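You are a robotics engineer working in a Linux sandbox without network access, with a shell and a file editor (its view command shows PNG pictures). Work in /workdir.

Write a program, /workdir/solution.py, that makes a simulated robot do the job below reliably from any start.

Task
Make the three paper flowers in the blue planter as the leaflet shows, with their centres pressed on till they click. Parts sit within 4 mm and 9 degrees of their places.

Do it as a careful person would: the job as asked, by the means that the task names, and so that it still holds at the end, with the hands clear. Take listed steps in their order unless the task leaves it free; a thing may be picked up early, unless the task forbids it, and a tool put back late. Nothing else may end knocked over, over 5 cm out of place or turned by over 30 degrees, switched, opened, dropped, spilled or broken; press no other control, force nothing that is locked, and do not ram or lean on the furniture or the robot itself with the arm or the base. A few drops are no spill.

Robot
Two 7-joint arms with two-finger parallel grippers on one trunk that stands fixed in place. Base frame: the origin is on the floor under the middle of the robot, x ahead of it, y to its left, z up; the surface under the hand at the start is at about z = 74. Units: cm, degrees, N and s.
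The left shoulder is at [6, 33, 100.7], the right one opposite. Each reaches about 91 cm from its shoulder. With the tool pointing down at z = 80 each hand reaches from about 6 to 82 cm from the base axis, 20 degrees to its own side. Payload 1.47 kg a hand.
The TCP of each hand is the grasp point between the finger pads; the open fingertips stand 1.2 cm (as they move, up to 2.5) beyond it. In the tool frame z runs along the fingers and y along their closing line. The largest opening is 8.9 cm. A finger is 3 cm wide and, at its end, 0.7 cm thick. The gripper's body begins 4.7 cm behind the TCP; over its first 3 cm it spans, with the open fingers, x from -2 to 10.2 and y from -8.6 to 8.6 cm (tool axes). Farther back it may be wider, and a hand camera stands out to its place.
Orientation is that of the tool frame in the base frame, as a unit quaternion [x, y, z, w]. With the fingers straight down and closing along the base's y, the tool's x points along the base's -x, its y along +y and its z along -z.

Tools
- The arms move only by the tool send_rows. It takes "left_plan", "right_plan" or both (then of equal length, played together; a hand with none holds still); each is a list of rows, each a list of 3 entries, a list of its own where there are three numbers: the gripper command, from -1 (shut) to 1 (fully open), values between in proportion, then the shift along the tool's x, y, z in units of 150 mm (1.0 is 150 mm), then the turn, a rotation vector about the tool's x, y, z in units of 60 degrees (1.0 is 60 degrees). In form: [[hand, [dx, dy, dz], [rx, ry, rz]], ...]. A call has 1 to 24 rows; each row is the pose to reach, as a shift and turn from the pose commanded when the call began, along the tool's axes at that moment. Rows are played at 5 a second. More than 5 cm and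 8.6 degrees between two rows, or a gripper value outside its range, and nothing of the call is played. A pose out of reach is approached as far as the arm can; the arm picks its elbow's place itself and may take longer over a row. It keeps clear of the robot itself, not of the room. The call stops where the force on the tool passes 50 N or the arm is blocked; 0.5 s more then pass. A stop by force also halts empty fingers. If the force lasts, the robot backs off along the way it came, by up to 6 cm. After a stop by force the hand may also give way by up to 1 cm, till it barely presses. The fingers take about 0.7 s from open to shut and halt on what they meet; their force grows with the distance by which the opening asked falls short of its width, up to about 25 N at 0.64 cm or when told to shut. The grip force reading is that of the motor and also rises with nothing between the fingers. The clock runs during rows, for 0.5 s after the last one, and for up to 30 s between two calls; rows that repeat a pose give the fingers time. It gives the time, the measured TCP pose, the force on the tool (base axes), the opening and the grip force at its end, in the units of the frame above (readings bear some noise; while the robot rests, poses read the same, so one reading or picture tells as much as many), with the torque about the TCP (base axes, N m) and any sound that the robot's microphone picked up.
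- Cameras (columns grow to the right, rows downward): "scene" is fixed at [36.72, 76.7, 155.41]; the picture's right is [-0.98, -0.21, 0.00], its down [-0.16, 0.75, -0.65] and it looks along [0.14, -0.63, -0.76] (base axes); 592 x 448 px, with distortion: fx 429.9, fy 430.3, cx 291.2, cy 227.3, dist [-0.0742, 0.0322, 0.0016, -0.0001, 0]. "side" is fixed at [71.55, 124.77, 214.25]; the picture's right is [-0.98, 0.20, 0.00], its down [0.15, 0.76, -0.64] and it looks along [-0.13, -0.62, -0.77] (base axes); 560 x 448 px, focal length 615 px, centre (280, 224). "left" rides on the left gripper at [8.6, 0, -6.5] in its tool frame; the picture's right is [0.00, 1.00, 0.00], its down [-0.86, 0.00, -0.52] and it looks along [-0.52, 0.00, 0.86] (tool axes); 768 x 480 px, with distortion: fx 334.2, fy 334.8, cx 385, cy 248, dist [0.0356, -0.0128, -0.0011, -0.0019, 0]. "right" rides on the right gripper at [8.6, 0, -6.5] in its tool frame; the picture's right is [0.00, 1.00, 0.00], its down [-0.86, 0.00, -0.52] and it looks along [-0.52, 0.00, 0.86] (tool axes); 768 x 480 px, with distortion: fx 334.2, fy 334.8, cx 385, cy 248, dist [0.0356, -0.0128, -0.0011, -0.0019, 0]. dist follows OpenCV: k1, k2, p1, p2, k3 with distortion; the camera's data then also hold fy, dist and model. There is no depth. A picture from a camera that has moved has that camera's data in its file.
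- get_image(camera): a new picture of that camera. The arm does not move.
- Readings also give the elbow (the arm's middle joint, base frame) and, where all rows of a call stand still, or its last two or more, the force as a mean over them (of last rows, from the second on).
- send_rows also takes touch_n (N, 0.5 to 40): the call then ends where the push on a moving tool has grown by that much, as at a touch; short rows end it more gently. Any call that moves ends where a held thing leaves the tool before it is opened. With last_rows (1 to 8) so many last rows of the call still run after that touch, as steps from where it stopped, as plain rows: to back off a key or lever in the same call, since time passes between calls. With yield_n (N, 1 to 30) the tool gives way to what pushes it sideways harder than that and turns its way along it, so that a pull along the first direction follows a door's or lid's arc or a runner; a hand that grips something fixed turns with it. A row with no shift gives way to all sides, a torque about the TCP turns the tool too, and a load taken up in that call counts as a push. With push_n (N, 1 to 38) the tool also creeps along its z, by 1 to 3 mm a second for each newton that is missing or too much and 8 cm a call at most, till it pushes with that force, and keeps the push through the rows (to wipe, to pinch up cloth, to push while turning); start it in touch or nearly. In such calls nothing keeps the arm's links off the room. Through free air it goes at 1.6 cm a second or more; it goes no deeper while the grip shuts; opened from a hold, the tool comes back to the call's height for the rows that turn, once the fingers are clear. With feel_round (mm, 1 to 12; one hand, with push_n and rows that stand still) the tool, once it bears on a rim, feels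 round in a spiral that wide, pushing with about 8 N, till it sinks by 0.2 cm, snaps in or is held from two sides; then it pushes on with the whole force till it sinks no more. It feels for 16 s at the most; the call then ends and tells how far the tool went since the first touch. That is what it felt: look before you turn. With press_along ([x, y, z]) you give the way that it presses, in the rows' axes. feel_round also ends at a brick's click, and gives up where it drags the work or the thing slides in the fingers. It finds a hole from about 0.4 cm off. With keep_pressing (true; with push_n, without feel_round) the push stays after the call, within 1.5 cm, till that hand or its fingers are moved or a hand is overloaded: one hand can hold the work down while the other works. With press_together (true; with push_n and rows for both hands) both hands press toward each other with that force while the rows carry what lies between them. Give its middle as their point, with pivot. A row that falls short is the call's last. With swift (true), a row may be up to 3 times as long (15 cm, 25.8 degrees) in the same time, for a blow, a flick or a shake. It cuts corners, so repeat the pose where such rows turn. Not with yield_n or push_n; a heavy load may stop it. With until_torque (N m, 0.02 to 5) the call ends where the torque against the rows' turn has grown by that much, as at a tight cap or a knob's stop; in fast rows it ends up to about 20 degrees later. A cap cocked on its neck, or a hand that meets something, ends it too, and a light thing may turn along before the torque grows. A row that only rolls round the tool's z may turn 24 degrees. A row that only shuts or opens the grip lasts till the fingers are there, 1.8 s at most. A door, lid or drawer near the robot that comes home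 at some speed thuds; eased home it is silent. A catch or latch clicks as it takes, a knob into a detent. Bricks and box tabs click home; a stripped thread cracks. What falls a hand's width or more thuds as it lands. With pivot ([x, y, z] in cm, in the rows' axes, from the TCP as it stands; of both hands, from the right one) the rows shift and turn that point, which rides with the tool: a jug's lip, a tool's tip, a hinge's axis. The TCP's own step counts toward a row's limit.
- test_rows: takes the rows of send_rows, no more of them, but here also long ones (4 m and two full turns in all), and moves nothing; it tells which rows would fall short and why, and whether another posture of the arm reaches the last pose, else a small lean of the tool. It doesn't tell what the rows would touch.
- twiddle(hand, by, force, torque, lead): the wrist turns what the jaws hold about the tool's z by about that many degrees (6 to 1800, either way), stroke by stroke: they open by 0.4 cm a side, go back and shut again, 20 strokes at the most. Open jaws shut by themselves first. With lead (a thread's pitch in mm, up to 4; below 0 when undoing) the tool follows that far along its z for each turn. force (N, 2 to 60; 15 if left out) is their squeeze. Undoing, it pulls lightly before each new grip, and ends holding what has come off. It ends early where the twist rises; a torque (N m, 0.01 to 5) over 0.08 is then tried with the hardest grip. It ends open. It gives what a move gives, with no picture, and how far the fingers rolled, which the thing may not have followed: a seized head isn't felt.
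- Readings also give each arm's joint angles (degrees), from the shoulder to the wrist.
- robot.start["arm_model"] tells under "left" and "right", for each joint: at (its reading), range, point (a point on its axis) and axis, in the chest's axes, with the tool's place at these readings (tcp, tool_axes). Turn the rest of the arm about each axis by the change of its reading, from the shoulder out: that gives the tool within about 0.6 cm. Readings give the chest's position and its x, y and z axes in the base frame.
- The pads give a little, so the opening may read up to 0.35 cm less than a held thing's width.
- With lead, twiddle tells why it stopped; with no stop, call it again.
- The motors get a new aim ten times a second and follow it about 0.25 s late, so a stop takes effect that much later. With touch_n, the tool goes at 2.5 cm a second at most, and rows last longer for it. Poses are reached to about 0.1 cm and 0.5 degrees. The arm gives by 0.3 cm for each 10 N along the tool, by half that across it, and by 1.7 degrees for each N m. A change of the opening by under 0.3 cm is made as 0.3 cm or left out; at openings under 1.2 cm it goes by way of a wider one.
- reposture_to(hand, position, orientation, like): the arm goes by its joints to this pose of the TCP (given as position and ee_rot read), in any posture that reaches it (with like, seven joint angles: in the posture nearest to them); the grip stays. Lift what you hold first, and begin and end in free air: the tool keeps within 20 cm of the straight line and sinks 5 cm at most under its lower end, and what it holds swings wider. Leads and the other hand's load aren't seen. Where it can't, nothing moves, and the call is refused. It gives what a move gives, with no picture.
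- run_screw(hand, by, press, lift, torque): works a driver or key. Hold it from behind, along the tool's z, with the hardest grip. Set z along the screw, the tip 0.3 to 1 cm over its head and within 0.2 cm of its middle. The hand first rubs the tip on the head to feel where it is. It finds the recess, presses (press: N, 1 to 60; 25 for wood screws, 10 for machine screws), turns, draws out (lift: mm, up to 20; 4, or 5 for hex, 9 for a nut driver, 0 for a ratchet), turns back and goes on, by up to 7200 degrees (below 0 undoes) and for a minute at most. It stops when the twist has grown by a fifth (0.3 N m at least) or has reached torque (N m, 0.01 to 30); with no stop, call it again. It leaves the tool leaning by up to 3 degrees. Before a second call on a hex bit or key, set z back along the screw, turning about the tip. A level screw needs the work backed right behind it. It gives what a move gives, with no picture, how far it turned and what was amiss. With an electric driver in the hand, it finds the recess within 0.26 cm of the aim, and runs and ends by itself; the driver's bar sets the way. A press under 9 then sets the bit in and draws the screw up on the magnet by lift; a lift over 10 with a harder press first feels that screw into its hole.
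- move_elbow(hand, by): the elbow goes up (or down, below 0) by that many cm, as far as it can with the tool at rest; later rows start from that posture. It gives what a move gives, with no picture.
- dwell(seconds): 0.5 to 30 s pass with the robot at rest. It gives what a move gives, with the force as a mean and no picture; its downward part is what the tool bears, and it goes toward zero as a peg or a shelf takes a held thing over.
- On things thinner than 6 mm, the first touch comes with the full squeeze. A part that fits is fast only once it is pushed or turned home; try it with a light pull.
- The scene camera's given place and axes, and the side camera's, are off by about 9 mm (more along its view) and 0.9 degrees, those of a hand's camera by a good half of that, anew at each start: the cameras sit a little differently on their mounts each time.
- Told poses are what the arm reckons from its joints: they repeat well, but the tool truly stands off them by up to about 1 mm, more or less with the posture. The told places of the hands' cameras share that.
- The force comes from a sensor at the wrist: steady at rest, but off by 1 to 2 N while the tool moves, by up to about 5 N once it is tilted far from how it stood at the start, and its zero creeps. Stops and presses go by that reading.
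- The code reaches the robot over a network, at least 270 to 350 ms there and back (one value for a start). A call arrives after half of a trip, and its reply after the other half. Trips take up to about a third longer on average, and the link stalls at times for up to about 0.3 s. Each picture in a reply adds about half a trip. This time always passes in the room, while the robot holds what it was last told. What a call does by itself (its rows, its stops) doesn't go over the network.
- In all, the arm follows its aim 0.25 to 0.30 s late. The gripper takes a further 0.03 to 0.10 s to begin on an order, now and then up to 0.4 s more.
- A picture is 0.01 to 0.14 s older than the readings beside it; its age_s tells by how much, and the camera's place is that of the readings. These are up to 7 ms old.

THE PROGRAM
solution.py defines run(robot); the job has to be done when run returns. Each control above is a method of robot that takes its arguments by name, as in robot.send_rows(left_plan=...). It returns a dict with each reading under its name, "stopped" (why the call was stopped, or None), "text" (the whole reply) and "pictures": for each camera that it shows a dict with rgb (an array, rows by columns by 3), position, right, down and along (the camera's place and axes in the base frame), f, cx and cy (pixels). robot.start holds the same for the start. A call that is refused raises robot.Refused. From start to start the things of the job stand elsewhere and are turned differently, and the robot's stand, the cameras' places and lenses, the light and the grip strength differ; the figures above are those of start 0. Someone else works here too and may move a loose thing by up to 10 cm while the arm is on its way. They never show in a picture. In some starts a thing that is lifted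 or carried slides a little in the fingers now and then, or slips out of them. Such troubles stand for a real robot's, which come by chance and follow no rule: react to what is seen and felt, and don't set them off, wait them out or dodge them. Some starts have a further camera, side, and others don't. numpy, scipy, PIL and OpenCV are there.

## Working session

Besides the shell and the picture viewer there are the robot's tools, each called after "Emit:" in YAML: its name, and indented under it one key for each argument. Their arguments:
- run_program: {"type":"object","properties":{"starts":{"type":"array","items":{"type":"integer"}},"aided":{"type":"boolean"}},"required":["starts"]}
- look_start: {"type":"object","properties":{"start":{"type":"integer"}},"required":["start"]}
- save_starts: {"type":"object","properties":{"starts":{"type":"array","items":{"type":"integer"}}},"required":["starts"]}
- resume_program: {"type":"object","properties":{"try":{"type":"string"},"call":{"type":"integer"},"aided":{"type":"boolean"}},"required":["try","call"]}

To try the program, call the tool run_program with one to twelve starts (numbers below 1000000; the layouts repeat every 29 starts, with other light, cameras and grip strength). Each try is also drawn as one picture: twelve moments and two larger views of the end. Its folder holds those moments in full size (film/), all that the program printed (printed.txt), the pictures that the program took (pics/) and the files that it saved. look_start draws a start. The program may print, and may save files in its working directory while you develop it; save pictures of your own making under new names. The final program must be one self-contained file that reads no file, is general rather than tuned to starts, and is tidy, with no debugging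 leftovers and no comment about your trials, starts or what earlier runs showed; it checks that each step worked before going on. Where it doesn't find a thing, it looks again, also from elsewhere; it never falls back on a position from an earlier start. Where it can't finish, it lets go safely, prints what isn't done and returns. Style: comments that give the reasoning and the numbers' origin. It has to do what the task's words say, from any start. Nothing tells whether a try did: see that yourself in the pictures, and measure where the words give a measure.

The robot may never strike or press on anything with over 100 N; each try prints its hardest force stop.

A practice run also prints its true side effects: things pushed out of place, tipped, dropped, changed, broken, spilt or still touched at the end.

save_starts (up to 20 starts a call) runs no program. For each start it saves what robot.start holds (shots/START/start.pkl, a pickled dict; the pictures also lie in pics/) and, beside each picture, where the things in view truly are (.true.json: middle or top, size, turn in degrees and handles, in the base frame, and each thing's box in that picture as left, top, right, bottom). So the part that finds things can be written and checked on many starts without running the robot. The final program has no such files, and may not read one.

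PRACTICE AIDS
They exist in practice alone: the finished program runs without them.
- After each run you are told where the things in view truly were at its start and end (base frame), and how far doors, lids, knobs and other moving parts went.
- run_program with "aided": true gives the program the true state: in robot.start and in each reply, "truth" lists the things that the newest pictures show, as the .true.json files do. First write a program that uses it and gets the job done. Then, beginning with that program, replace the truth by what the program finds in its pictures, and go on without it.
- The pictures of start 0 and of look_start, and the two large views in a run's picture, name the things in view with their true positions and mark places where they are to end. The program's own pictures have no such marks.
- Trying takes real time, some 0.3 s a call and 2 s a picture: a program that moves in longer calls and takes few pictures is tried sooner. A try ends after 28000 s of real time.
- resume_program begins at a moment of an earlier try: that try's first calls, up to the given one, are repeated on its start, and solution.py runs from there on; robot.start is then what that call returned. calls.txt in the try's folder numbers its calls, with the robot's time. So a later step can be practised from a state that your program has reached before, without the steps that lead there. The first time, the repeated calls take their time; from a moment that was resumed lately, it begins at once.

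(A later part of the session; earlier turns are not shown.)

View /workdir/runs/068_start106/film.png

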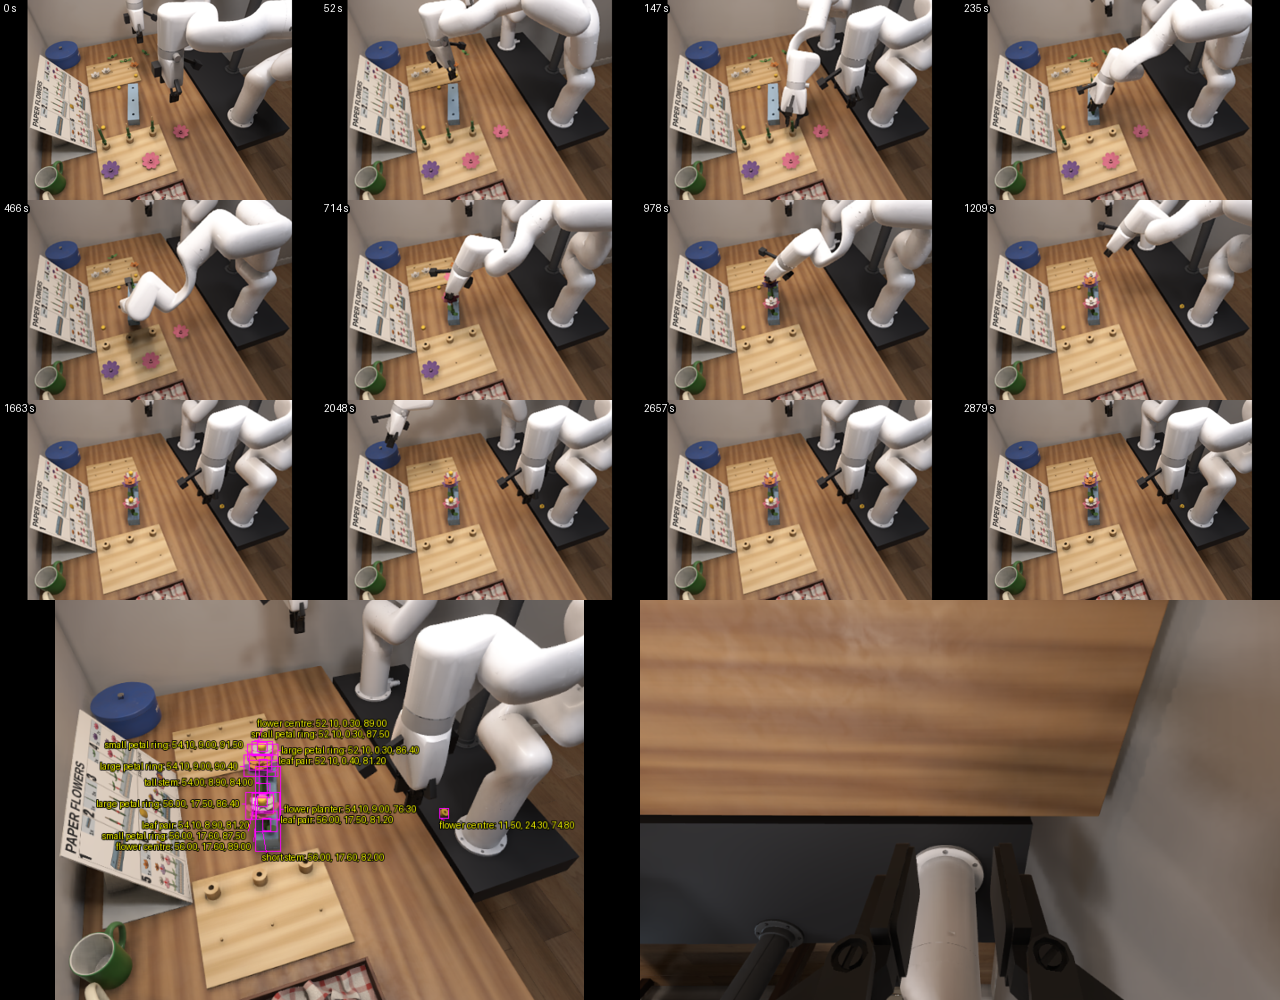

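```bash
cd /workdir/w; cat src/*.py > ../solution.py; python -m py_compile ../solution.py && grep -n "truth\|open(\|pickle\|import " ../solution.py; wc ../solution.py; cp ../solution.py final_v1.py
```

```text
10:import collections
11:import copy
12:import functools
13:import itertools
15:import cv2
16:import numpy as np
17:from scipy import ndimage
18:from scipy.optimize import least_squares
19:from scipy.spatial.transform import Rotation
  2040  14100 109726 ../solution.py
```

Emit:
run_program:
  starts: [116,117,118,119,120,121,122,123,124,125]

```text
start 116: the program ran to its end; ended at 2077 s after 990 calls; force stops 0; side effects: none; picture: runs/069_start116/film.png
truly, at the start (base frame, cm): flower planter middle [56.9, 13.2, 76.3], turned -81.0 degrees; short stem middle [54.9, 33.5, 81.6], turned 90.0 degrees; leaf pair middle [50.1, -22.6, 75.4], turned -21.0 degrees; large petal ring middle [42.5, 37.4, 74.7], turned -169.0 degrees; small petal ring middle [62.4, -17.3, 75.4], turned -139.0 degrees; tall stem middle [76.1, 33.5, 83.6], turned 90.0 degrees; leaf pair middle [87.6, -16.7, 74.7], turned -79.0 degrees; large petal ring middle [76.1, 44.5, 75.5], turned 90.0 degrees; small petal ring middle [44.0, -10.3, 74.6], turned 27.0 degrees; short stem middle [65.5, 33.5, 81.6], turned 90.0 degrees; leaf pair middle [66.3, -33.4, 74.7], turned 154.0 degrees; large petal ring middle [57.7, 46.9, 75.5], turned -123.0 degrees; small petal ring middle [74.3, -12.4, 75.4], turned 33.0 degrees; flower centre middle [66.8, 7.4, 74.8], turned -154.0 degrees; flower centre middle [62.5, -6.5, 75.6], turned -31.0 degrees; flower centre middle [71.0, -5.6, 75.6], turned 36.0 degrees
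truly, at the end (base frame, cm): 
Trying again: the green leaf pair is no longer where it was.
Trying again: the left arm was stopped: stopped (left hand): the held thing left the tool; the commanded pose is now the measured one.
The purple large ring slipped from the fingers.
Trying again: the fingers did not get hold of the purple large ring.
Trying again: the fingers did not get hold of the purple large ring.
Trying again: the fingers did not get hold of the purple large ring.
Trying again: the fingers did not get hold of the purple large ring.
Trying again: the fingers did not get hold of the purple large ring.
Trying again: the fingers did not get hold of the purple large ring.
Trying again: the fingers did not get hold of the purple large ring.
Trying again: the fingers did not get hold of the purple large ring.
Trying again: the fingers did not get hold of the purple large ring.
Trying again: the fingers did not get hold of the purple large ring.
Trying again: the fingers did not get hold of the purple large ring.
Trying again: the fingers did not get hold of the yellow centre.
Not done: the middle flower lacks its purple large ring; the middle flower lacks its orange small ring; the middle flower lacks its yellow centre.

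start 117: the program ran to its end; ended at 1643 s after 832 calls; force stops 0; side effects: none; picture: runs/069_start117/film.png
truly, at the start (base frame, cm): flower planter middle [52.8, 9.5, 76.3], turned -82.0 degrees; short stem middle [49.9, 28.5, 81.6], turned 90.0 degrees; leaf pair middle [44.8, -37.8, 74.7], turned 164.0 degrees; large petal ring middle [43.7, 40.8, 75.0], turned 156.0 degrees; small petal ring middle [60.5, -20.5, 75.4], turned 90.0 degrees; tall stem middle [71.1, 28.5, 83.6], turned 90.0 degrees; leaf pair middle [60.8, -30.0, 75.5], turned 11.0 degrees; large petal ring middle [70.1, 35.2, 75.5], turned 13.0 degrees; small petal ring middle [38.3, -13.8, 74.6], turned -166.0 degrees; short stem middle [60.5, 28.5, 81.6], turned 90.0 degrees; leaf pair middle [73.6, -28.8, 75.5], turned -77.0 degrees; large petal ring middle [58.1, 41.5, 75.6], turned -178.0 degrees; small petal ring middle [70.5, -20.5, 75.4], turned 90.0 degrees; flower centre middle [49.2, -9.0, 75.6], turned 80.0 degrees; flower centre middle [61.8, 1.3, 74.8], turned -10.0 degrees; flower centre middle [68.0, -8.6, 75.6], turned 96.0 degrees
truly, at the end (base frame, cm): flower planter middle [52.8, 9.5, 76.3], turned -82.0 degrees; short stem middle [51.7, 18.3, 82.0], turned 84.0 degrees; leaf pair middle [51.6, 18.3, 81.2], turned 129.0 degrees; large petal ring middle [51.7, 18.3, 86.4], turned 97.0 degrees; small petal ring middle [51.7, 18.3, 87.5], turned 37.0 degrees; tall stem middle [52.8, 9.5, 84.0], turned 50.0 degrees; leaf pair middle [54.1, 0.7, 81.2], turned 133.0 degrees; large petal ring middle [52.8, 9.5, 90.4], turned 52.0 degrees; small petal ring middle [52.9, 9.5, 91.5], turned -82.0 degrees; short stem middle [54.0, 0.8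, 82.0], turned 67.0 degrees; leaf pair middle [52.8, 9.5, 81.2], turned -47.0 degrees; large petal ring middle [54.0, 0.8, 86.4], turned 98.0 degrees; small petal ring middle [54.0, 0.9, 87.5], turned 158.0 degrees; flower centre middle [51.7, 18.3, 88.9], turned -6.0 degrees; flower centre middle [54.0, 0.8, 88.9], turned -34.0 degrees; flower centre middle [52.8, 9.5, 92.9], turned 104.0 degrees
Done: the three flowers are made.

start 118: the program ran to its end; ended at 1925 s after 952 calls; force stops 0; side effects: none; picture: runs/069_start118/film.png
truly, at the start (base frame, cm): flower planter middle [55.8, 11.6, 76.3], turned -86.0 degrees; short stem middle [54.9, 33.5, 81.6], turned 90.0 degrees; leaf pair middle [62.8, -25.5, 75.5], turned -54.0 degrees; large petal ring middle [42.7, 34.2, 74.7], turned 140.0 degrees; small petal ring middle [70.4, -10.3, 75.4], turned 161.0 degrees; tall stem middle [76.1, 33.5, 83.6], turned 90.0 degrees; leaf pair middle [68.1, -35.4, 74.7], turned -121.0 degrees; large petal ring middle [76.1, 44.5, 75.5], turned 90.0 degrees; small petal ring middle [57.0, -10.2, 75.4], turned -129.0 degrees; short stem middle [65.5, 33.5, 81.6], turned 90.0 degrees; leaf pair middle [77.9, -28.0, 75.2], turned -77.0 degrees; large petal ring middle [52.5, 46.8, 75.6], turned 137.0 degrees; small petal ring middle [78.9, -14.4, 75.4], turned -129.0 degrees; flower centre middle [62.5, -2.0, 75.2], turned 35.0 degrees; flower centre middle [63.6, 10.7, 74.8], turned -32.0 degrees; flower centre middle [70.6, 25.1, 74.8], turned -130.0 degrees
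truly, at the end (base frame, cm): flower planter middle [55.8, 11.6, 76.3], turned -86.0 degrees; short stem middle [55.3, 20.4, 82.0], turned 3.0 degrees; leaf pair middle [55.3, 20.3, 81.2], turned -51.0 degrees; large petal ring middle [55.2, 20.4, 86.4], turned 48.0 degrees; small petal ring middle [55.2, 20.4, 87.5], turned -146.0 degrees; tall stem middle [55.8, 11.6, 84.0], turned 82.0 degrees; leaf pair middle [56.3, 2.9, 81.2], turned -52.0 degrees; large petal ring middle [55.9, 11.6, 90.4], turned 48.0 degrees; small petal ring middle [55.9, 11.6, 91.5], turned -147.0 degrees; short stem middle [56.3, 2.8, 82.0], turned 2.0 degrees; leaf pair middle [55.9, 11.5, 81.2], turned 129.0 degrees; large petal ring middle [56.4, 2.8, 86.4], turned 95.0 degrees; small petal ring middle [56.4, 2.8, 87.5], turned -26.0 degrees; flower centre middle [55.3, 20.4, 88.9], turned -20.0 degrees; flower centre middle [56.3, 2.8, 88.9], turned -64.0 degrees; flower centre middle [55.8, 11.6, 92.9], turned -115.0 degrees
Trying again: the left arm was stopped: stopped (left hand): the held thing left the tool; the commanded pose is now the measured one.
The yellow centre slipped from the fingers.
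Trying again: the green leaf pair is no longer where it was.
Trying again: the fingers did not get hold of the yellow centre.
Done: the three flowers are made.

start 119: the program ran to its end; ended at 1586 s after 774 calls; force stops 0; side effects: none; picture: runs/069_start119/film.png
truly, at the start (base frame, cm): flower planter middle [53.5, 4.5, 76.3], turned -90.0 degrees; short stem middle [49.9, 23.5, 81.6], turned 90.0 degrees; leaf pair middle [44.3, -35.0, 75.0], turned 40.0 degrees; large petal ring middle [45.8, 32.5, 75.5], turned 123.0 degrees; small petal ring middle [56.3, -20.0, 75.4], turned -40.0 degrees; tall stem middle [71.1, 23.5, 83.6], turned 90.0 degrees; leaf pair middle [51.4, -44.2, 74.7], turned -24.0 degrees; large petal ring middle [71.1, 34.5, 75.5], turned 90.0 degrees; small petal ring middle [45.8, -26.7, 75.4], turned -13.0 degrees; short stem middle [60.5, 23.5, 81.6], turned 90.0 degrees; leaf pair middle [56.3, -35.6, 75.5], turned 179.0 degrees; large petal ring middle [60.5, 34.5, 75.5], turned 90.0 degrees; small petal ring middle [68.1, -24.9, 75.5], turned 147.0 degrees; flower centre middle [61.0, -9.4, 74.8], turned -20.0 degrees; flower centre middle [60.5, -1.2, 74.8], turned 42.0 degrees; flower centre middle [69.9, 7.6, 74.8], turned -130.0 degrees
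truly, at the end (base frame, cm): flower planter middle [53.5, 4.5, 76.3], turned -90.0 degrees; short stem middle [53.5, 13.3, 82.0], turned 99.0 degrees; leaf pair middle [53.4, 13.3, 81.2], turned 125.0 degrees; large petal ring middle [53.5, 13.3, 86.4], turned 45.0 degrees; small petal ring middle [53.5, 13.3, 87.5], turned -90.0 degrees; tall stem middle [53.5, 4.5, 84.0], turned 63.0 degrees; leaf pair middle [53.6, -4.3, 81.2], turned 127.0 degrees; large petal ring middle [53.5, 4.4, 90.4], turned 45.0 degrees; small petal ring middle [53.5, 4.4, 91.5], turned 31.0 degrees; short stem middle [53.6, -4.3, 82.0], turned 100.0 degrees; leaf pair middle [53.5, 4.5, 81.2], turned 126.0 degrees; large petal ring middle [53.5, -4.3, 86.4], turned 2.0 degrees; small petal ring middle [53.5, -4.3, 87.5], turned -150.0 degrees; flower centre middle [53.6, -4.3, 88.9], turned -13.0 degrees; flower centre middle [53.5, 13.3, 88.9], turned 173.0 degrees; flower centre middle [53.5, 4.5, 92.9], turned -102.0 degrees
Done: the three flowers are made.

start 120: the program ran to its end; ended at 1782 s after 844 calls; force stops 0; side effects: none; picture: runs/069_start120/film.png
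truly, at the start (base frame, cm): flower planter middle [54.7, 2.9, 76.3], turned -88.0 degrees; short stem middle [49.9, 23.5, 81.6], turned 90.0 degrees; leaf pair middle [54.6, -38.9, 74.9], turned 92.0 degrees; large petal ring middle [46.6, 32.4, 75.5], turned -135.0 degrees; small petal ring middle [58.0, -25.1, 75.5], turned 3.0 degrees; tall stem middle [71.1, 23.5, 83.6], turned 90.0 degrees; leaf pair middle [64.9, -33.9, 75.5], turned 172.0 degrees; large petal ring middle [71.1, 34.5, 75.5], turned 90.0 degrees; small petal ring middle [40.0, -28.3, 74.6], turned -65.0 degrees; short stem middle [60.5, 23.5, 81.6], turned 90.0 degrees; leaf pair middle [86.4, -29.2, 74.7], turned 130.0 degrees; large petal ring middle [60.5, 34.5, 75.5], turned 90.0 degrees; small petal ring middle [67.5, -24.4, 75.4], turned -97.0 degrees; flower centre middle [62.7, -0.8, 74.8], turned 100.0 degrees; flower centre middle [61.3, -9.9, 74.8], turned -143.0 degrees; flower centre middle [67.0, 14.0, 74.8], turned 134.0 degrees
truly, at the end (base frame, cm): flower planter middle [54.7, 2.9, 76.3], turned -88.0 degrees; short stem middle [54.5, 11.7, 82.0], turned 83.0 degrees; leaf pair middle [54.4, 11.7, 81.2], turned -53.0 degrees; large petal ring middle [54.5, 11.7, 86.4], turned 136.0 degrees; small petal ring middle [54.5, 11.7, 87.5], turned -28.0 degrees; tall stem middle [54.8, 2.9, 84.0], turned 62.0 degrees; leaf pair middle [55.0, -5.8, 81.2], turned -52.0 degrees; large petal ring middle [54.8, 2.9, 90.4], turned 47.0 degrees; small petal ring middle [54.8, 2.9, 91.5], turned -27.0 degrees; short stem middle [55.0, -5.9, 82.0], turned 44.0 degrees; leaf pair middle [54.8, 2.9, 81.2], turned 128.0 degrees; large petal ring middle [55.0, -5.9, 86.4], turned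 2.0 degrees; small petal ring middle [55.0, -5.9, 87.5], turned -88.0 degrees; flower centre middle [54.5, 11.7, 88.9], turned 172.0 degrees; flower centre middle [54.8, 2.9, 92.9], turned 171.0 degrees; flower centre middle [55.0, -5.9, 88.9], turned 122.0 degrees
Trying again: the fingers did not get hold of the yellow centre.
Done: the three flowers are made.

start 121: the program ran to its end; ended at 1868 s after 950 calls; force stops 0; side effects: none; picture: runs/069_start121/film.png
truly, at the start (base frame, cm): flower planter middle [57.0, -3.3, 76.3], turned -96.0 degrees; short stem middle [49.9, 18.5, 81.6], turned 90.0 degrees; leaf pair middle [54.7, -39.2, 75.5], turned -156.0 degrees; large petal ring middle [40.1, 28.7, 74.7], turned -93.0 degrees; small petal ring middle [57.6, -31.2, 75.4], turned 86.0 degrees; tall stem middle [71.1, 18.5, 83.6], turned 90.0 degrees; leaf pair middle [66.9, -46.9, 74.7], turned -35.0 degrees; large petal ring middle [71.1, 29.5, 75.5], turned 90.0 degrees; small petal ring middle [47.1, -27.7, 75.4], turned 108.0 degrees; short stem middle [60.5, 18.5, 81.6], turned 90.0 degrees; leaf pair middle [82.6, -32.1, 74.7], turned -36.0 degrees; large petal ring middle [52.0, 32.0, 75.5], turned -63.0 degrees; small petal ring middle [69.0, -28.0, 75.4], turned -171.0 degrees; flower centre middle [49.9, -13.3, 74.8], turned 168.0 degrees; flower centre middle [46.7, -8.3, 74.8], turned -21.0 degrees; flower centre middle [63.6, -20.1, 75.6], turned -70.0 degrees
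truly, at the end (base frame, cm): flower planter middle [57.6, -6.3, 76.3], turned -98.0 degrees; short stem middle [56.4, -15.0, 82.0], turned 99.0 degrees; leaf pair middle [56.4, -15.0, 81.2], turned -62.0 degrees; large petal ring middle [50.0, 27.4, 75.5], turned 62.0 degrees; small petal ring middle [56.4, -15.0, 87.5], turned 142.0 degrees; tall stem middle [57.6, -6.3, 84.0], turned 91.0 degrees; leaf pair middle [58.8, 2.5, 81.2], turned -65.0 degrees; large petal ring middle [57.7, -6.3, 90.4], turned 36.0 degrees; small petal ring middle [57.7, -6.3, 91.5], turned 142.0 degrees; short stem middle [58.8, 2.5, 82.0], turned 110.0 degrees; leaf pair middle [57.6, -6.2, 81.2], turned -63.0 degrees; large petal ring middle [56.4, -15.0, 86.4], turned -97.0 degrees; small petal ring middle [69.0, -28.4, 75.4], turned -171.0 degrees; flower centre middle [56.4, -15.0, 88.9], turned -170.0 degrees; flower centre middle [57.6, -6.3, 92.9], turned -81.0 degrees; flower centre middle [63.6, -20.5, 75.6], turned -70.0 degrees
The planter has been moved.
Trying again: the planter is not where it was.
Trying again: the green short stem is no longer where it was.
Trying again: the green short stem is no longer where it was.
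Trying again: the green short stem is no longer where it was.
Trying again: the green tall stem is no longer where it was.
Trying again: the pink large ring is no longer where it was.
Trying again: the pink large ring is no longer where it was.
Trying again: the fingers did not get hold of the pink large ring.
Trying again: the fingers did not get hold of the pink large ring.
Trying again: the fingers did not get hold of the pink large ring.
Trying again: the fingers did not get hold of the pink large ring.
Trying again: the fingers did not get hold of the pink large ring.
Trying again: the fingers did not get hold of the pink large ring.
Trying again: the fingers did not get hold of the pink large ring.
Trying again: the fingers did not get hold of the pink large ring.
Trying again: the fingers did not get hold of the pink large ring.
Trying again: the fingers did not get hold of the pink large ring.
Trying again: the fingers did not get hold of the pink large ring.
Trying again: the fingers did not get hold of the pink large ring.
Trying again: the fingers did not get hold of the pink large ring.
Not done: the other end flower lacks its pink large ring; the other end flower lacks its white small ring; the other end flower lacks its yellow centre.

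start 122: the program ran to its end; ended at 1559 s after 760 calls; force stops 0; side effects: none; picture: runs/069_start122/film.png
truly, at the start (base frame, cm): flower planter middle [61.3, 13.0, 76.3], turned -87.0 degrees; short stem middle [53.5, 32.9, 81.6], turned 92.0 degrees; leaf pair middle [58.9, -30.1, 74.7], turned -88.0 degrees; large petal ring middle [48.1, 40.9, 75.3], turned -55.0 degrees; small petal ring middle [68.4, -17.9, 75.4], turned -94.0 degrees; tall stem middle [74.7, 33.6, 83.6], turned 92.0 degrees; leaf pair middle [67.2, -31.6, 74.7], turned -127.0 degrees; large petal ring middle [73.8, 41.5, 75.6], turned 163.0 degrees; small petal ring middle [52.5, -13.6, 75.4], turned -78.0 degrees; short stem middle [64.1, 33.3, 81.6], turned 92.0 degrees; leaf pair middle [89.3, -22.8, 74.7], turned 93.0 degrees; large petal ring middle [60.1, 41.2, 75.5], turned 172.0 degrees; small petal ring middle [75.9, -20.7, 75.5], turned -2.0 degrees; flower centre middle [59.6, -7.0, 75.6], turned -30.0 degrees; flower centre middle [46.8, -4.8, 74.8], turned 2.0 degrees; flower centre middle [74.5, 1.9, 74.8], turned -23.0 degrees
truly, at the end (base frame, cm): flower planter middle [61.3, 13.0, 76.3], turned -87.0 degrees; short stem middle [60.8, 21.7, 82.0], turned 84.0 degrees; leaf pair middle [60.8, 21.7, 81.2], turned -53.0 degrees; large petal ring middle [60.8, 21.7, 86.4], turned -179.0 degrees; small petal ring middle [60.8, 21.7, 87.5], turned -88.0 degrees; tall stem middle [61.3, 13.0, 84.0], turned 88.0 degrees; leaf pair middle [61.9, 4.2, 81.2], turned -51.0 degrees; large petal ring middle [61.2, 13.0, 90.4], turned -176.0 degrees; small petal ring middle [61.3, 12.9, 91.5], turned -87.0 degrees; short stem middle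 [61.8, 4.2, 82.0], turned 126.0 degrees; leaf pair middle [61.3, 13.0, 81.2], turned 129.0 degrees; large petal ring middle [61.8, 4.2, 86.4], turned 138.0 degrees; small petal ring middle [61.8, 4.2, 87.5], turned 32.0 degrees; flower centre middle [61.8, 4.2, 88.9], turned 54.0 degrees; flower centre middle [60.8, 21.7, 88.9], turned 3.0 degrees; flower centre middle [61.3, 13.0, 92.9], turned -61.0 degrees
Done: the three flowers are made.

start 123: the program ran to its end; ended at 1588 s after 796 calls; force stops 0; side effects: none; picture: runs/069_start123/film.png
truly, at the start (base frame, cm): flower planter middle [57.3, 13.0, 76.3], turned -92.0 degrees; short stem middle [54.9, 33.5, 81.6], turned 90.0 degrees; leaf pair middle [48.8, -28.8, 74.8], turned -125.0 degrees; large petal ring middle [50.6, 45.6, 75.5], turned -23.0 degrees; small petal ring middle [59.6, -14.9, 75.4], turned 170.0 degrees; tall stem middle [76.1, 33.5, 83.6], turned 90.0 degrees; leaf pair middle [60.9, -32.0, 74.7], turned 148.0 degrees; large petal ring middle [76.1, 44.5, 75.5], turned 90.0 degrees; small petal ring middle [39.4, -13.6, 74.6], turned -173.0 degrees; short stem middle [65.5, 33.5, 81.6], turned 90.0 degrees; leaf pair middle [72.0, -32.8, 74.7], turned -174.0 degrees; large petal ring middle [65.5, 44.5, 75.5], turned 90.0 degrees; small petal ring middle [80.0, -12.8, 75.4], turned -65.0 degrees; flower centre middle [65.4, 9.8, 74.8], turned -130.0 degrees; flower centre middle [65.2, 0.2, 74.8], turned -14.0 degrees; flower centre middle [72.5, 12.0, 74.8], turned -171.0 degrees
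truly, at the end (base frame, cm): flower planter middle [57.3, 13.0, 76.3], turned -92.0 degrees; short stem middle [57.0, 4.2, 82.0], turned 57.0 degrees; leaf pair middle [56.9, 4.3, 81.2], turned -55.0 degrees; large petal ring middle [57.0, 4.2, 86.4], turned -2.0 degrees; small petal ring middle [57.0, 4.2, 87.5], turned -152.0 degrees; tall stem middle [57.3, 13.0, 84.0], turned 84.0 degrees; leaf pair middle [57.6, 21.8, 81.2], turned 123.0 degrees; large petal ring middle [57.3, 13.0, 90.4], turned 88.0 degrees; small petal ring middle [57.3, 13.0, 91.5], turned -92.0 degrees; short stem middle [57.6, 21.8, 82.0], turned 78.0 degrees; leaf pair middle [57.3, 13.0, 81.2], turned 123.0 degrees; large petal ring middle [57.6, 21.7, 86.4], turned 44.0 degrees; small petal ring middle [57.6, 21.7, 87.5], turned 30.0 degrees; flower centre middle [57.6, 21.8, 88.9], turned -97.0 degrees; flower centre middle [57.0, 4.2, 88.9], turned -26.0 degrees; flower centre middle [57.3, 13.0, 92.9], turned -121.0 degrees
Done: the three flowers are made.

start 124: the program ran to its end; ended at 1374 s after 699 calls; force stops 0; side effects: none; picture: runs/069_start124/film.png
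truly, at the start (base frame, cm): flower planter middle [58.9, -3.6, 76.3], turned -88.0 degrees; short stem middle [54.9, 18.5, 81.6], turned 90.0 degrees; leaf pair middle [51.0, -49.2, 74.7], turned -97.0 degrees; large petal ring middle [54.9, 29.5, 75.5], turned 90.0 degrees; small petal ring middle [61.2, -26.2, 75.4], turned 66.0 degrees; tall stem middle [76.1, 18.5, 83.6], turned 90.0 degrees; leaf pair middle [71.8, -37.4, 75.5], turned 174.0 degrees; large petal ring middle [76.1, 29.5, 75.5], turned 90.0 degrees; small petal ring middle [43.7, -24.9, 74.6], turned 45.0 degrees; short stem middle [65.5, 18.5, 81.6], turned 90.0 degrees; leaf pair middle [67.6, -48.3, 74.7], turned 39.0 degrees; large petal ring middle [65.5, 29.5, 75.5], turned 90.0 degrees; small petal ring middle [79.8, -31.2, 75.4], turned -23.0 degrees; flower centre middle [62.3, -18.8, 75.6], turned 96.0 degrees; flower centre middle [67.5, -7.1, 74.8], turned 134.0 degrees; flower centre middle [69.1, -12.8, 74.8], turned -29.0 degrees
truly, at the end (base frame, cm): flower planter middle [58.9, -3.6, 76.3], turned -88.0 degrees; short stem middle [58.6, 5.2, 82.0], turned 84.0 degrees; leaf pair middle [58.5, 5.2, 81.2], turned -53.0 degrees; large petal ring middle [58.6, 5.2, 86.4], turned 47.0 degrees; small petal ring middle [58.6, 5.3, 87.5], turned 32.0 degrees; tall stem middle [58.9, -3.6, 84.0], turned 65.0 degrees; leaf pair middle [59.0, -3.6, 81.2], turned 128.0 degrees; large petal ring middle [59.0, -3.6, 90.4], turned 48.0 degrees; small petal ring middle [59.0, -3.6, 91.5], turned 92.0 degrees; short stem middle [59.3, -12.3, 82.0], turned 43.0 degrees; leaf pair middle [59.3, -12.4, 81.2], turned 129.0 degrees; large petal ring middle [59.2, -12.3, 86.4], turned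 3.0 degrees; small petal ring middle [59.2, -12.3, 87.5], turned -29.0 degrees; flower centre middle [59.3, -12.3, 88.9], turned 101.0 degrees; flower centre middle [58.6, 5.2, 88.9], turned -149.0 degrees; flower centre middle [59.0, -3.6, 92.9], turned -88.0 degrees
Done: the three flowers are made.

start 125: the program ran to its end; ended at 1323 s after 683 calls; force stops 0; side effects: none; picture: runs/069_start125/film.png
truly, at the start (base frame, cm): flower planter middle [49.9, 8.4, 76.3], turned -67.0 degrees; short stem middle [49.9, 28.5, 81.6], turned 90.0 degrees; leaf pair middle [42.2, -38.3, 74.7], turned -37.0 degrees; large petal ring middle [46.2, 36.5, 75.5], turned 54.0 degrees; small petal ring middle [60.5, -20.5, 75.4], turned 90.0 degrees; tall stem middle [71.1, 28.5, 83.6], turned 90.0 degrees; leaf pair middle [52.8, -37.8, 74.7], turned -87.0 degrees; large petal ring middle [70.5, 34.9, 75.5], turned 172.0 degrees; small petal ring middle [46.5, -21.1, 75.4], turned -108.0 degrees; short stem middle [60.5, 28.5, 81.6], turned 90.0 degrees; leaf pair middle [66.1, -39.1, 74.7], turned 12.0 degrees; large petal ring middle [60.5, 39.5, 75.5], turned 90.0 degrees; small petal ring middle [73.4, -25.2, 75.4], turned 65.0 degrees; flower centre middle [61.3, -11.9, 75.6], turned -65.0 degrees; flower centre middle [63.0, -0.3, 74.8], turned 22.0 degrees; flower centre middle [70.8, -8.4, 75.6], turned 87.0 degrees
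truly, at the end (base frame, cm): flower planter middle [49.9, 8.4, 76.3], turned -67.0 degrees; short stem middle [46.5, 16.5, 82.0], turned 84.0 degrees; leaf pair middle [46.4, 16.6, 81.2], turned -32.0 degrees; large petal ring middle [46.4, 16.5, 86.4], turned -22.0 degrees; small petal ring middle [46.4, 16.6, 87.5], turned 54.0 degrees; tall stem middle [49.9, 8.4, 84.0], turned 44.0 degrees; leaf pair middle [53.4, 0.3, 81.2], turned 148.0 degrees; large petal ring middle [49.9, 8.5, 90.4], turned -157.0 degrees; small petal ring middle [49.9, 8.5, 91.5], turned -68.0 degrees; short stem middle [53.3, 0.4, 82.0], turned 103.0 degrees; leaf pair middle [49.8, 8.5, 81.2], turned 148.0 degrees; large petal ring middle [53.3, 0.3, 86.4], turned 68.0 degrees; small petal ring middle [53.3, 0.3, 87.5], turned 173.0 degrees; flower centre middle [46.5, 16.5, 88.9], turned -140.0 degrees; flower centre middle [53.3, 0.4, 88.9], turned 14.0 degrees; flower centre middle [49.9, 8.4, 92.9], turned 56.0 degrees
Done: the three flowers are made.
```

View /workdir/runs/069_start116/film.png

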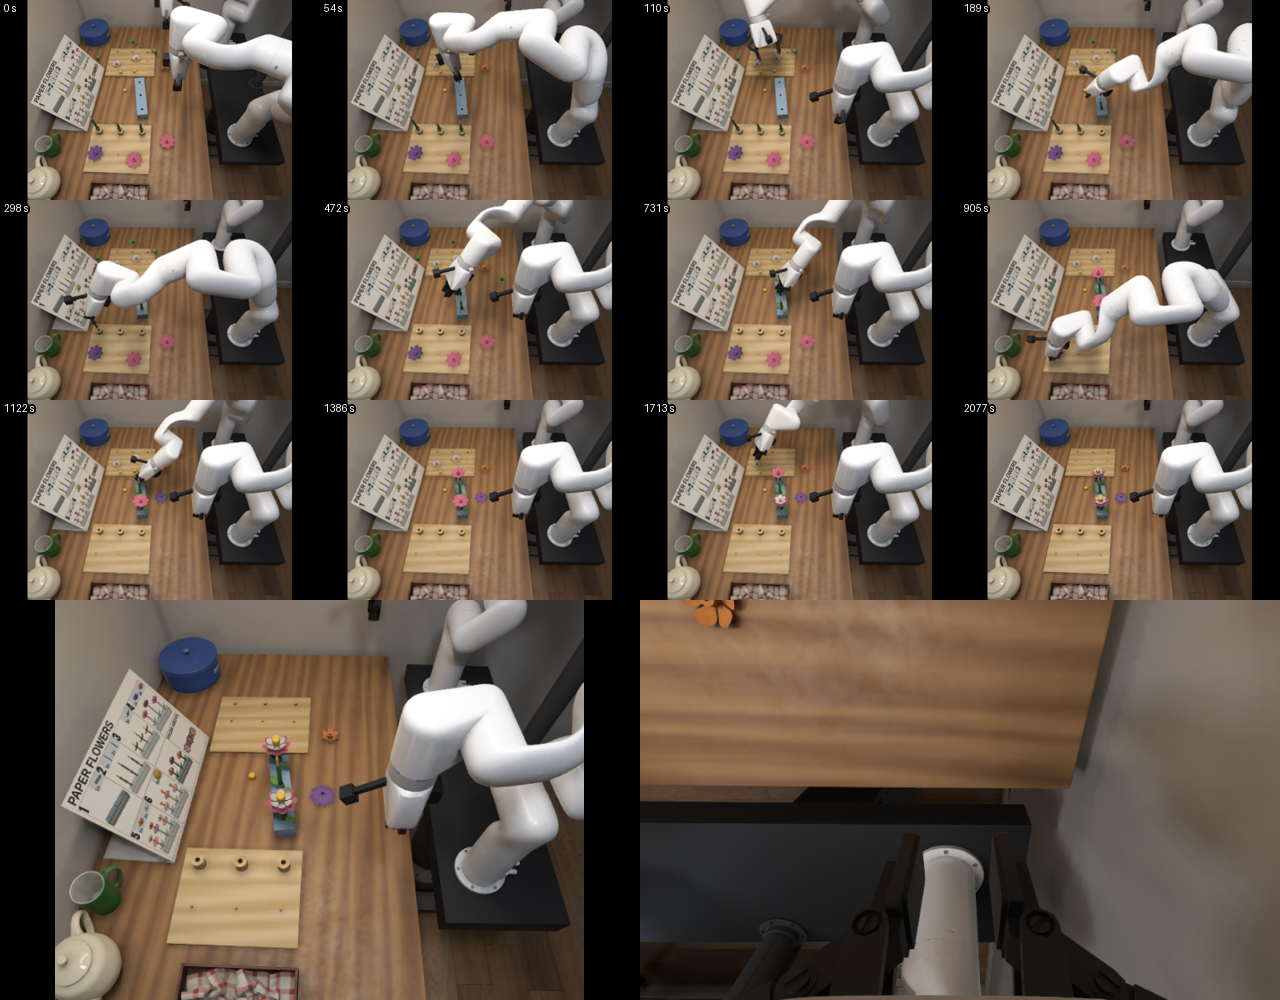

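View /workdir/runs/069_start121/film.png

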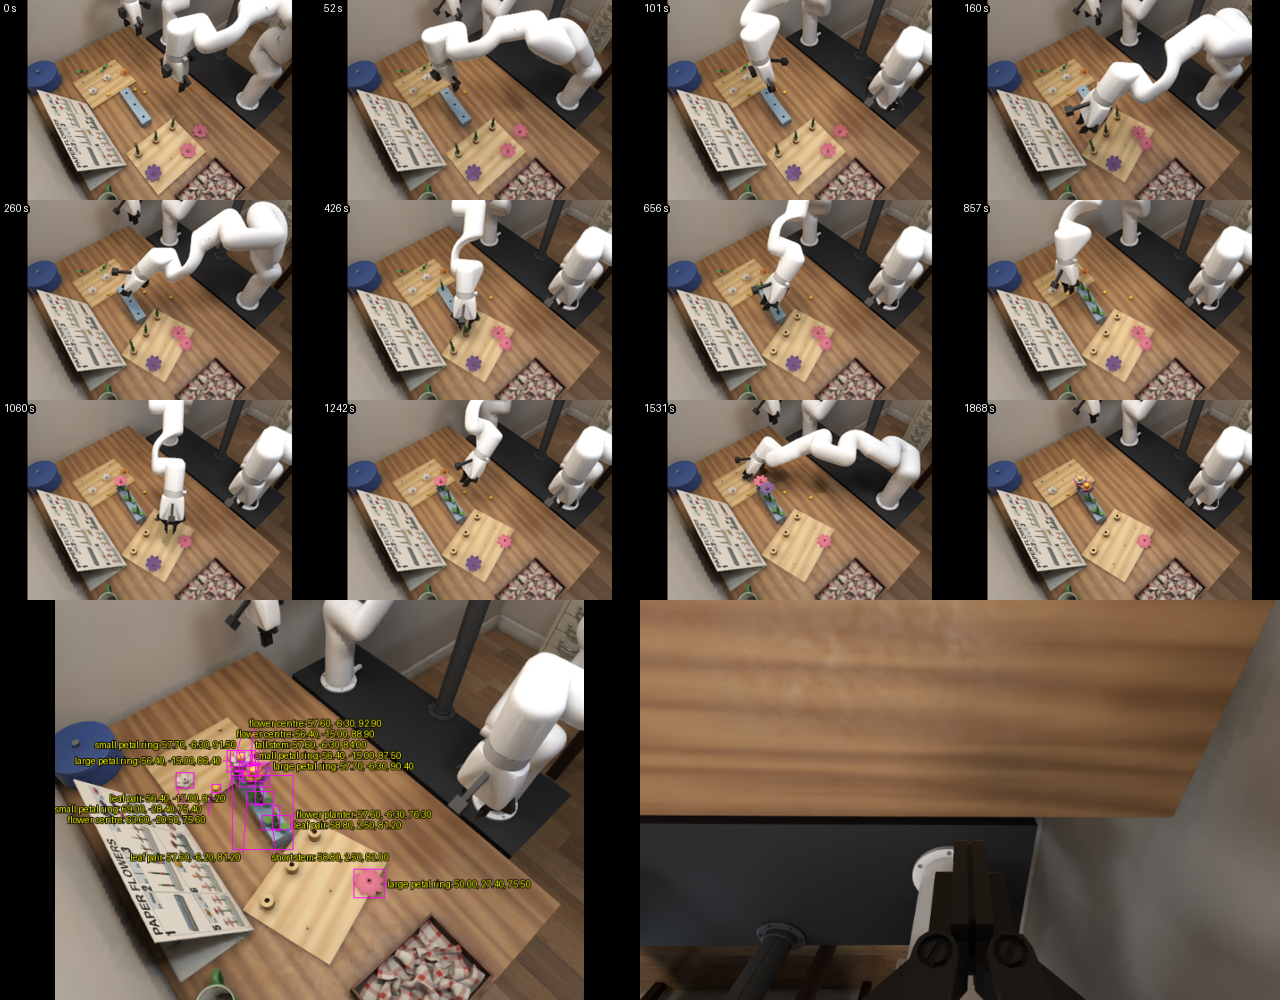

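```bash
cd /workdir/runs/069_start116; ls; head -5 calls.txt; wc -l calls.txt; ls pics | wc -l; cd /workdir/w; sed -n 80,200p dev_tail.py
```

```text
calls.txt
film
film.png
pics
printed.txt
solution.py
1 3.9 s reposture_to
2 7.9 s reposture_to
3 8.2 s get_image
4 10.5 s reposture_to
5 10.8 s get_image
989 calls.txt
562
    return R
def rgb(p):
    if 'rgb' not in p: p['rgb'] = cv2.imread(p['file'])[:, :, ::-1].copy()
    return p
TN = {'planter': 'flower planter', 'large ring': 'large petal ring', 'small ring': 'small petal ring', 'centre': 'flower centre'}
def cmp(t, T):
    c = [u for u in T or [] if u['name'] == TN.get(t.kind.name, t.kind.name)]
    s = f"{str(t):17} {t.pose[:3,3].round(2)} y{heading(t.pose[:,0]):.0f} t{t.tilt:.0f} mf {getattr(t,'misfit',0):.2f}"
    if not c: return s
    m = apply(t.pose, UP * c[0]['size'][2] / 2); u = min(c, key=lambda u: norm(m - u['centre']))
    dy = wrap(heading(t.pose[:, 0]) - u['yaw'], 360 / t.kind.folds) if t.kind.folds else 0
    return s + f" | err {m-u['centre']} yaw {dy:.0f} tilt {u['tilt']}"
def trace(cls, name, after):
    f = getattr(cls, name)
    def g(self, *a, **k):
        r = f(self, *a, **k)
        s = after(self, r, *a, **k)
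        if s: print('[%d] %s: %s' % (ROBOT.n, name, s))
        return r
    setattr(cls, name, g)
TR = lambda b: b.arms[0].readings.get('truth')
SURVEYED = [False]
def _survey(b, r, *a):
    SURVEYED[0] = True
    return '\n' + '\n'.join('     ' + cmp(t, TR(b)) for t in b.things if t.kind is not SOCKET) + f'\n room {len(b.room)} clock {b.arms[0].readings["clock"]}'
trace(Bench, 'survey', _survey)
trace(Bench, 'calibrate', lambda b, r, arm, views: f'{arm.name} {r} n {len(views)} mount {arm.mount[:3,3]} {turn_of(arm.mount)} off {arm.offset[2]:.2f} along {(inverse(CAMERA_IN_TOOL) @ arm.camera_in_tool)[2,3]:.2f} errz {arm.error[2,3]:.2f} {cmp(b.planter, TR(b))}')
trace(Bench, 'refine', lambda b, r, t, views, *a: SURVEYED[0] and f'{len(views)}v {"" if r else "FAILED "}{cmp(t, TR(b))}')
trace(Planner, 'dragging', lambda b, r, t: f'{r[0].name} {r[1][2][:3,3]} {r[1][2][:3,2]} {(r[1][3]-r[1][2])[:3,3]}')
trace(Planner, 'obstacle', lambda b, r, t: str(r))
trace(Planner, 'choose', lambda b, r, t, *a: r and f'{t} {t.middle[:2].round(0)} cost {r[0]:.1f} {r[1].name} {r[2:4]} {r.berth is not None}')
trace(Job, 'take', lambda b, r, t, arm, yaw, pitch: f'gap {arm.gap} above plan {arm.pose[2,3]-grasp_pose(t,yaw,pitch)[2,3]:.2f} F {arm.force}')
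trace(Job, 'check_hold', lambda b, r, arm, *a: f'waist {apply(arm.hold, waist(arm.load.kind))} lean {lean(arm.hold):.1f} roll {np.degrees(arm.hold[1,2]):.1f} gap {arm.gap}')
trace(Job, 'find_way_in', lambda b, r, arm, along, *a: f'entry {r[0]} less hole {(r[0]-b.hole(along))[:2]} axis {r[1]}')
trace(Job, 'slide', lambda b, r, arm, start, axis, depth: f'gone {r:.2f}/{depth:.2f} F {arm.force}')
trace(Job, 'inspect', lambda b, r, arm, t, *a: f'{t} errors {np.array(b.errors(t))} clock {arm.readings["clock"]} cpu {time.process_time():.0f}\n')
trace(Job, 'review', lambda b, r, along, o: str([np.round(b.errors(t), 1).tolist() for t in b.flower(along)]))
trace(Job, 'press', lambda b, r, along: f'clicked {b.flower(along)[-1].clicked}')
trace(Job, 'lay_down', lambda b, r, arm: 'done')
trace(Job, 'fell_home', lambda b, r, *a: str(r))
trace(Bench, 'follow_planter', lambda b, r, *a: f'{r} {cmp(b.planter, TR(b))}')
trace(Bench, 'make_out', lambda b, r, t, views: SURVEYED[0] and f'{r} {cmp(t, TR(b))}')
before(Job, 'adjust', lambda b, t: (snap(b, 'add'), print('Adjusting', t, np.array(b.errors(t)))))
before(Bench, 'make_out', lambda b, t, views: snap(b, 'make_out', t, views))
before(Job, 'move_aside', lambda b, t: (snap(b, 'add'), print('Aside', t, t.middle)))
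before(Job, 'strip', lambda b, t: (snap(b, 'add'), print('Adjusting by stripping', t)))
COUNT = collections.Counter()
def _add(b, kind, colour, along):
    COUNT[kind, along] += 1
    if COUNT[kind, along] > 7: raise Done()
before(Job, 'add', _add)
_run = run
def run(robot):
    global ROBOT, Job
    ROBOT = Rec(robot)
    if REPLAY:
        R = load_rec(REPLAY[0]); S = [S for S in R['snaps'] if S['n'] == REPLAY[1] and S['what'] in ('add', 'mount', 'fetch')][0]
        ROBOT = Rec(robot, S['n'], R['start']); job = restore(R, S, ROBOT)[0]; job.arms[0].readings.update(robot.start)
        SURVEYED[0] = True; Job = lambda robot: job
    import sys, io; out = sys.stdout; sys.stdout = io.StringIO()
    try: _run(ROBOT)
    except Done: print('cut short')
    except Exception: traceback.print_exc(file=__import__('sys').stdout)
    print('calls', ROBOT.n, 'cpu %.0f' % time.process_time())
    ROBOT.save(); text = sys.stdout.getvalue(); sys.stdout = out; open('log.txt', 'w').write(text)
    print('\n'.join(l[:75] for l in text.split('\n') if l.startswith(('Trying', 'Aside', 'Adjust', 'Cannot', 'The ', 'Giving', 'Not done', 'Done', 'cut', 'calls', 'Traceback')))[-400:])
```

```bash
cd /workdir/runs/069_start116; awk '$2>1000 && $2<1200' calls.txt | tr '\n' ';' | cut -c1-2500; echo; ls pics | sort -n | awk 'NR%2==1' | tail -170 | tr '\n' ' '; cat pics/$(ls pics | grep json | sort -n | tail -1)
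```

```text
474 1003.0 s send_rows;475 1003.3 s get_image;476 1008.4 s reposture_to;477 1010.0 s send_rows;478 1010.4 s get_image;479 1012.2 s send_rows;480 1013.9 s reposture_to;481 1015.4 s send_rows;482 1015.8 s get_image;483 1018.4 s send_rows;484 1021.3 s reposture_to;485 1023.7 s reposture_to;486 1024.0 s get_image;487 1027.2 s send_rows;488 1027.6 s get_image;489 1029.9 s send_rows;490 1030.2 s get_image;491 1031.5 s send_rows;492 1034.2 s send_rows;493 1038.0 s send_rows;494 1039.6 s send_rows;495 1045.2 s send_rows;496 1046.7 s send_rows;497 1047.0 s get_image;498 1049.9 s send_rows;499 1053.4 s reposture_to;500 1056.7 s reposture_to;501 1060.2 s send_rows;502 1063.9 s send_rows;503 1065.4 s send_rows;504 1067.7 s send_rows;505 1070.1 s send_rows;506 1070.5 s get_image;507 1072.7 s send_rows;508 1073.1 s get_image;509 1075.1 s send_rows;510 1076.7 s send_rows;511 1080.8 s reposture_to;512 1083.4 s reposture_to;513 1083.7 s get_image;514 1086.2 s reposture_to;515 1088.1 s send_rows;516 1088.4 s get_image;517 1090.9 s send_rows;518 1093.5 s reposture_to;519 1097.2 s reposture_to;520 1097.6 s get_image;521 1100.5 s send_rows;522 1100.8 s get_image;523 1103.4 s send_rows;524 1104.8 s reposture_to;525 1106.3 s send_rows;526 1106.6 s get_image;527 1107.9 s send_rows;528 1113.2 s send_rows;529 1116.7 s send_rows;530 1118.2 s send_rows;531 1119.6 s send_rows;532 1122.0 s send_rows;533 1124.3 s send_rows;534 1125.7 s send_rows;535 1128.8 s send_rows;536 1130.5 s send_rows;537 1132.8 s reposture_to;538 1134.5 s send_rows;539 1134.8 s get_image;540 1138.8 s send_rows;541 1139.1 s get_image;542 1145.5 s send_rows;543 1148.5 s reposture_to;544 1150.9 s reposture_to;545 1152.4 s send_rows;546 1152.7 s get_image;547 1154.5 s send_rows;548 1156.5 s reposture_to;549 1156.8 s get_image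;550 1158.3 s send_rows;551 1162.0 s reposture_to;552 1162.3 s get_image;553 1165.2 s send_rows;554 1165.5 s get_image;555 1171.0 s send_rows;556 1171.3 s get_image;557 1172.7 s send_rows;558 1174.5 s send_rows;559 1178.2 s send_rows;560 1179.6 s send_rows;561 1181.5 s send_rows;562 1181.8 s get_image;563 1183.7 s send_rows;564 1186.9 s reposture_to;565 1188.4 s send_rows;566 1188.7 s get_image;567 1190.9 s send_rows;568 1191.2 s get_image;569 1192.5 s send_rows;570 1195.9 s send_rows;571 1198.2 s send_rows;

394_right.json 396_right.json 400_right.json 402_right.json 404_right.json 411_right.json 415_right.json 417_right.json 425_right.json 427_right.json 431_left.json 433_left.json 437_left.json 439_left.json 441_left.json 447_left.json 450_left.json 453_left.json 461_left.json 463_left.json 465_left.json 469_left.json 472_left.json 474_left.json 477_left.json 483_left.json 486_left.json 488_left.json 490_left.json 492_left.json 494_left.json 496_left.json 498_left.json 500_left.json 504_left.json 506_left.json 509_left.json 517_left.json 519_left.json 521_left.json 523_left.json 526_left.json 528_left.json 532_left.json 536_left.json 540_right.json 542_right.json 544_right.json 551_right.json 562_right.json 564_right.json 569_left.json 572_left.json 576_right.json 578_right.json 582_right.json 596_right.json 598_right.json 603_left.json 606_left.json 609_left.json 611_left.json 613_left.json 620_left.json 624_left.json 626_left.json 634_left.json 636_left.json 641_left.json 643_left.json 646_left.json 656_left.json 659_left.json 663_left.json 673_left.json 677_left.json 682_left.json 693_right.json 697_right.json 701_right.json 712_left.json 714_left.json 717_left.json 727_left.json 729_left.json 732_left.json 743_left.json 746_left.json 750_left.json 760_left.json 764_left.json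 768_left.json 780_right.json 784_right.json 788_right.json 797_left.json 799_left.json 802_left.json 810_left.json 812_left.json 817_left.json 819_left.json 822_left.json 824_left.json 827_left.json 829_left.json 832_left.json 838_left.json 841_left.json 843_left.json 851_left.json 853_left.json 856_right.json 858_right.json 863_right.json 865_right.json 867_right.json 873_right.json 876_right.json 878_right.json 886_right.json 888_right.json 891_right.json 893_right.json 898_right.json 900_right.json 902_right.json 908_right.json 913_right.json 915_right.json 922_right.json 924_right.json 928_left.json 930_left.json 934_left.json 936_left.json 938_left.json 949_right.json 951_right.json 956_right.json 958_right.json 960_right.json 967_right.json 971_right.json 973_right.json 980_right.json 982_right.json 986_left.json 988_left.json 990_left.json 1001_left.json 1003_left.json 1006_left.json 1008_left.json 1010_left.json 1021_left.json 1023_left.json 1026_left.json 1028_left.json 1030_left.json 1037_left.json 1039_left.json 1041_left.json 1043_left.json 1045_left.json 1047_left.json 1050_left.json 1052_left.json 1054_left.json 1056_left.json {"position": [61.49, 19.91, 106.89], "right": [0.663, -0.7486, -0.0007], "down": [-0.7195, -0.6375, 0.2756], "along": [-0.2068, -0.1822, -0.9612], "f": 334.2, "cx": 385.0, "cy": 248.0, "fy": 334.8, "dist": [0.0356, -0.0128, -0.0011, -0.0019, 0], "model": "radial", "age_s": 0.022}
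```

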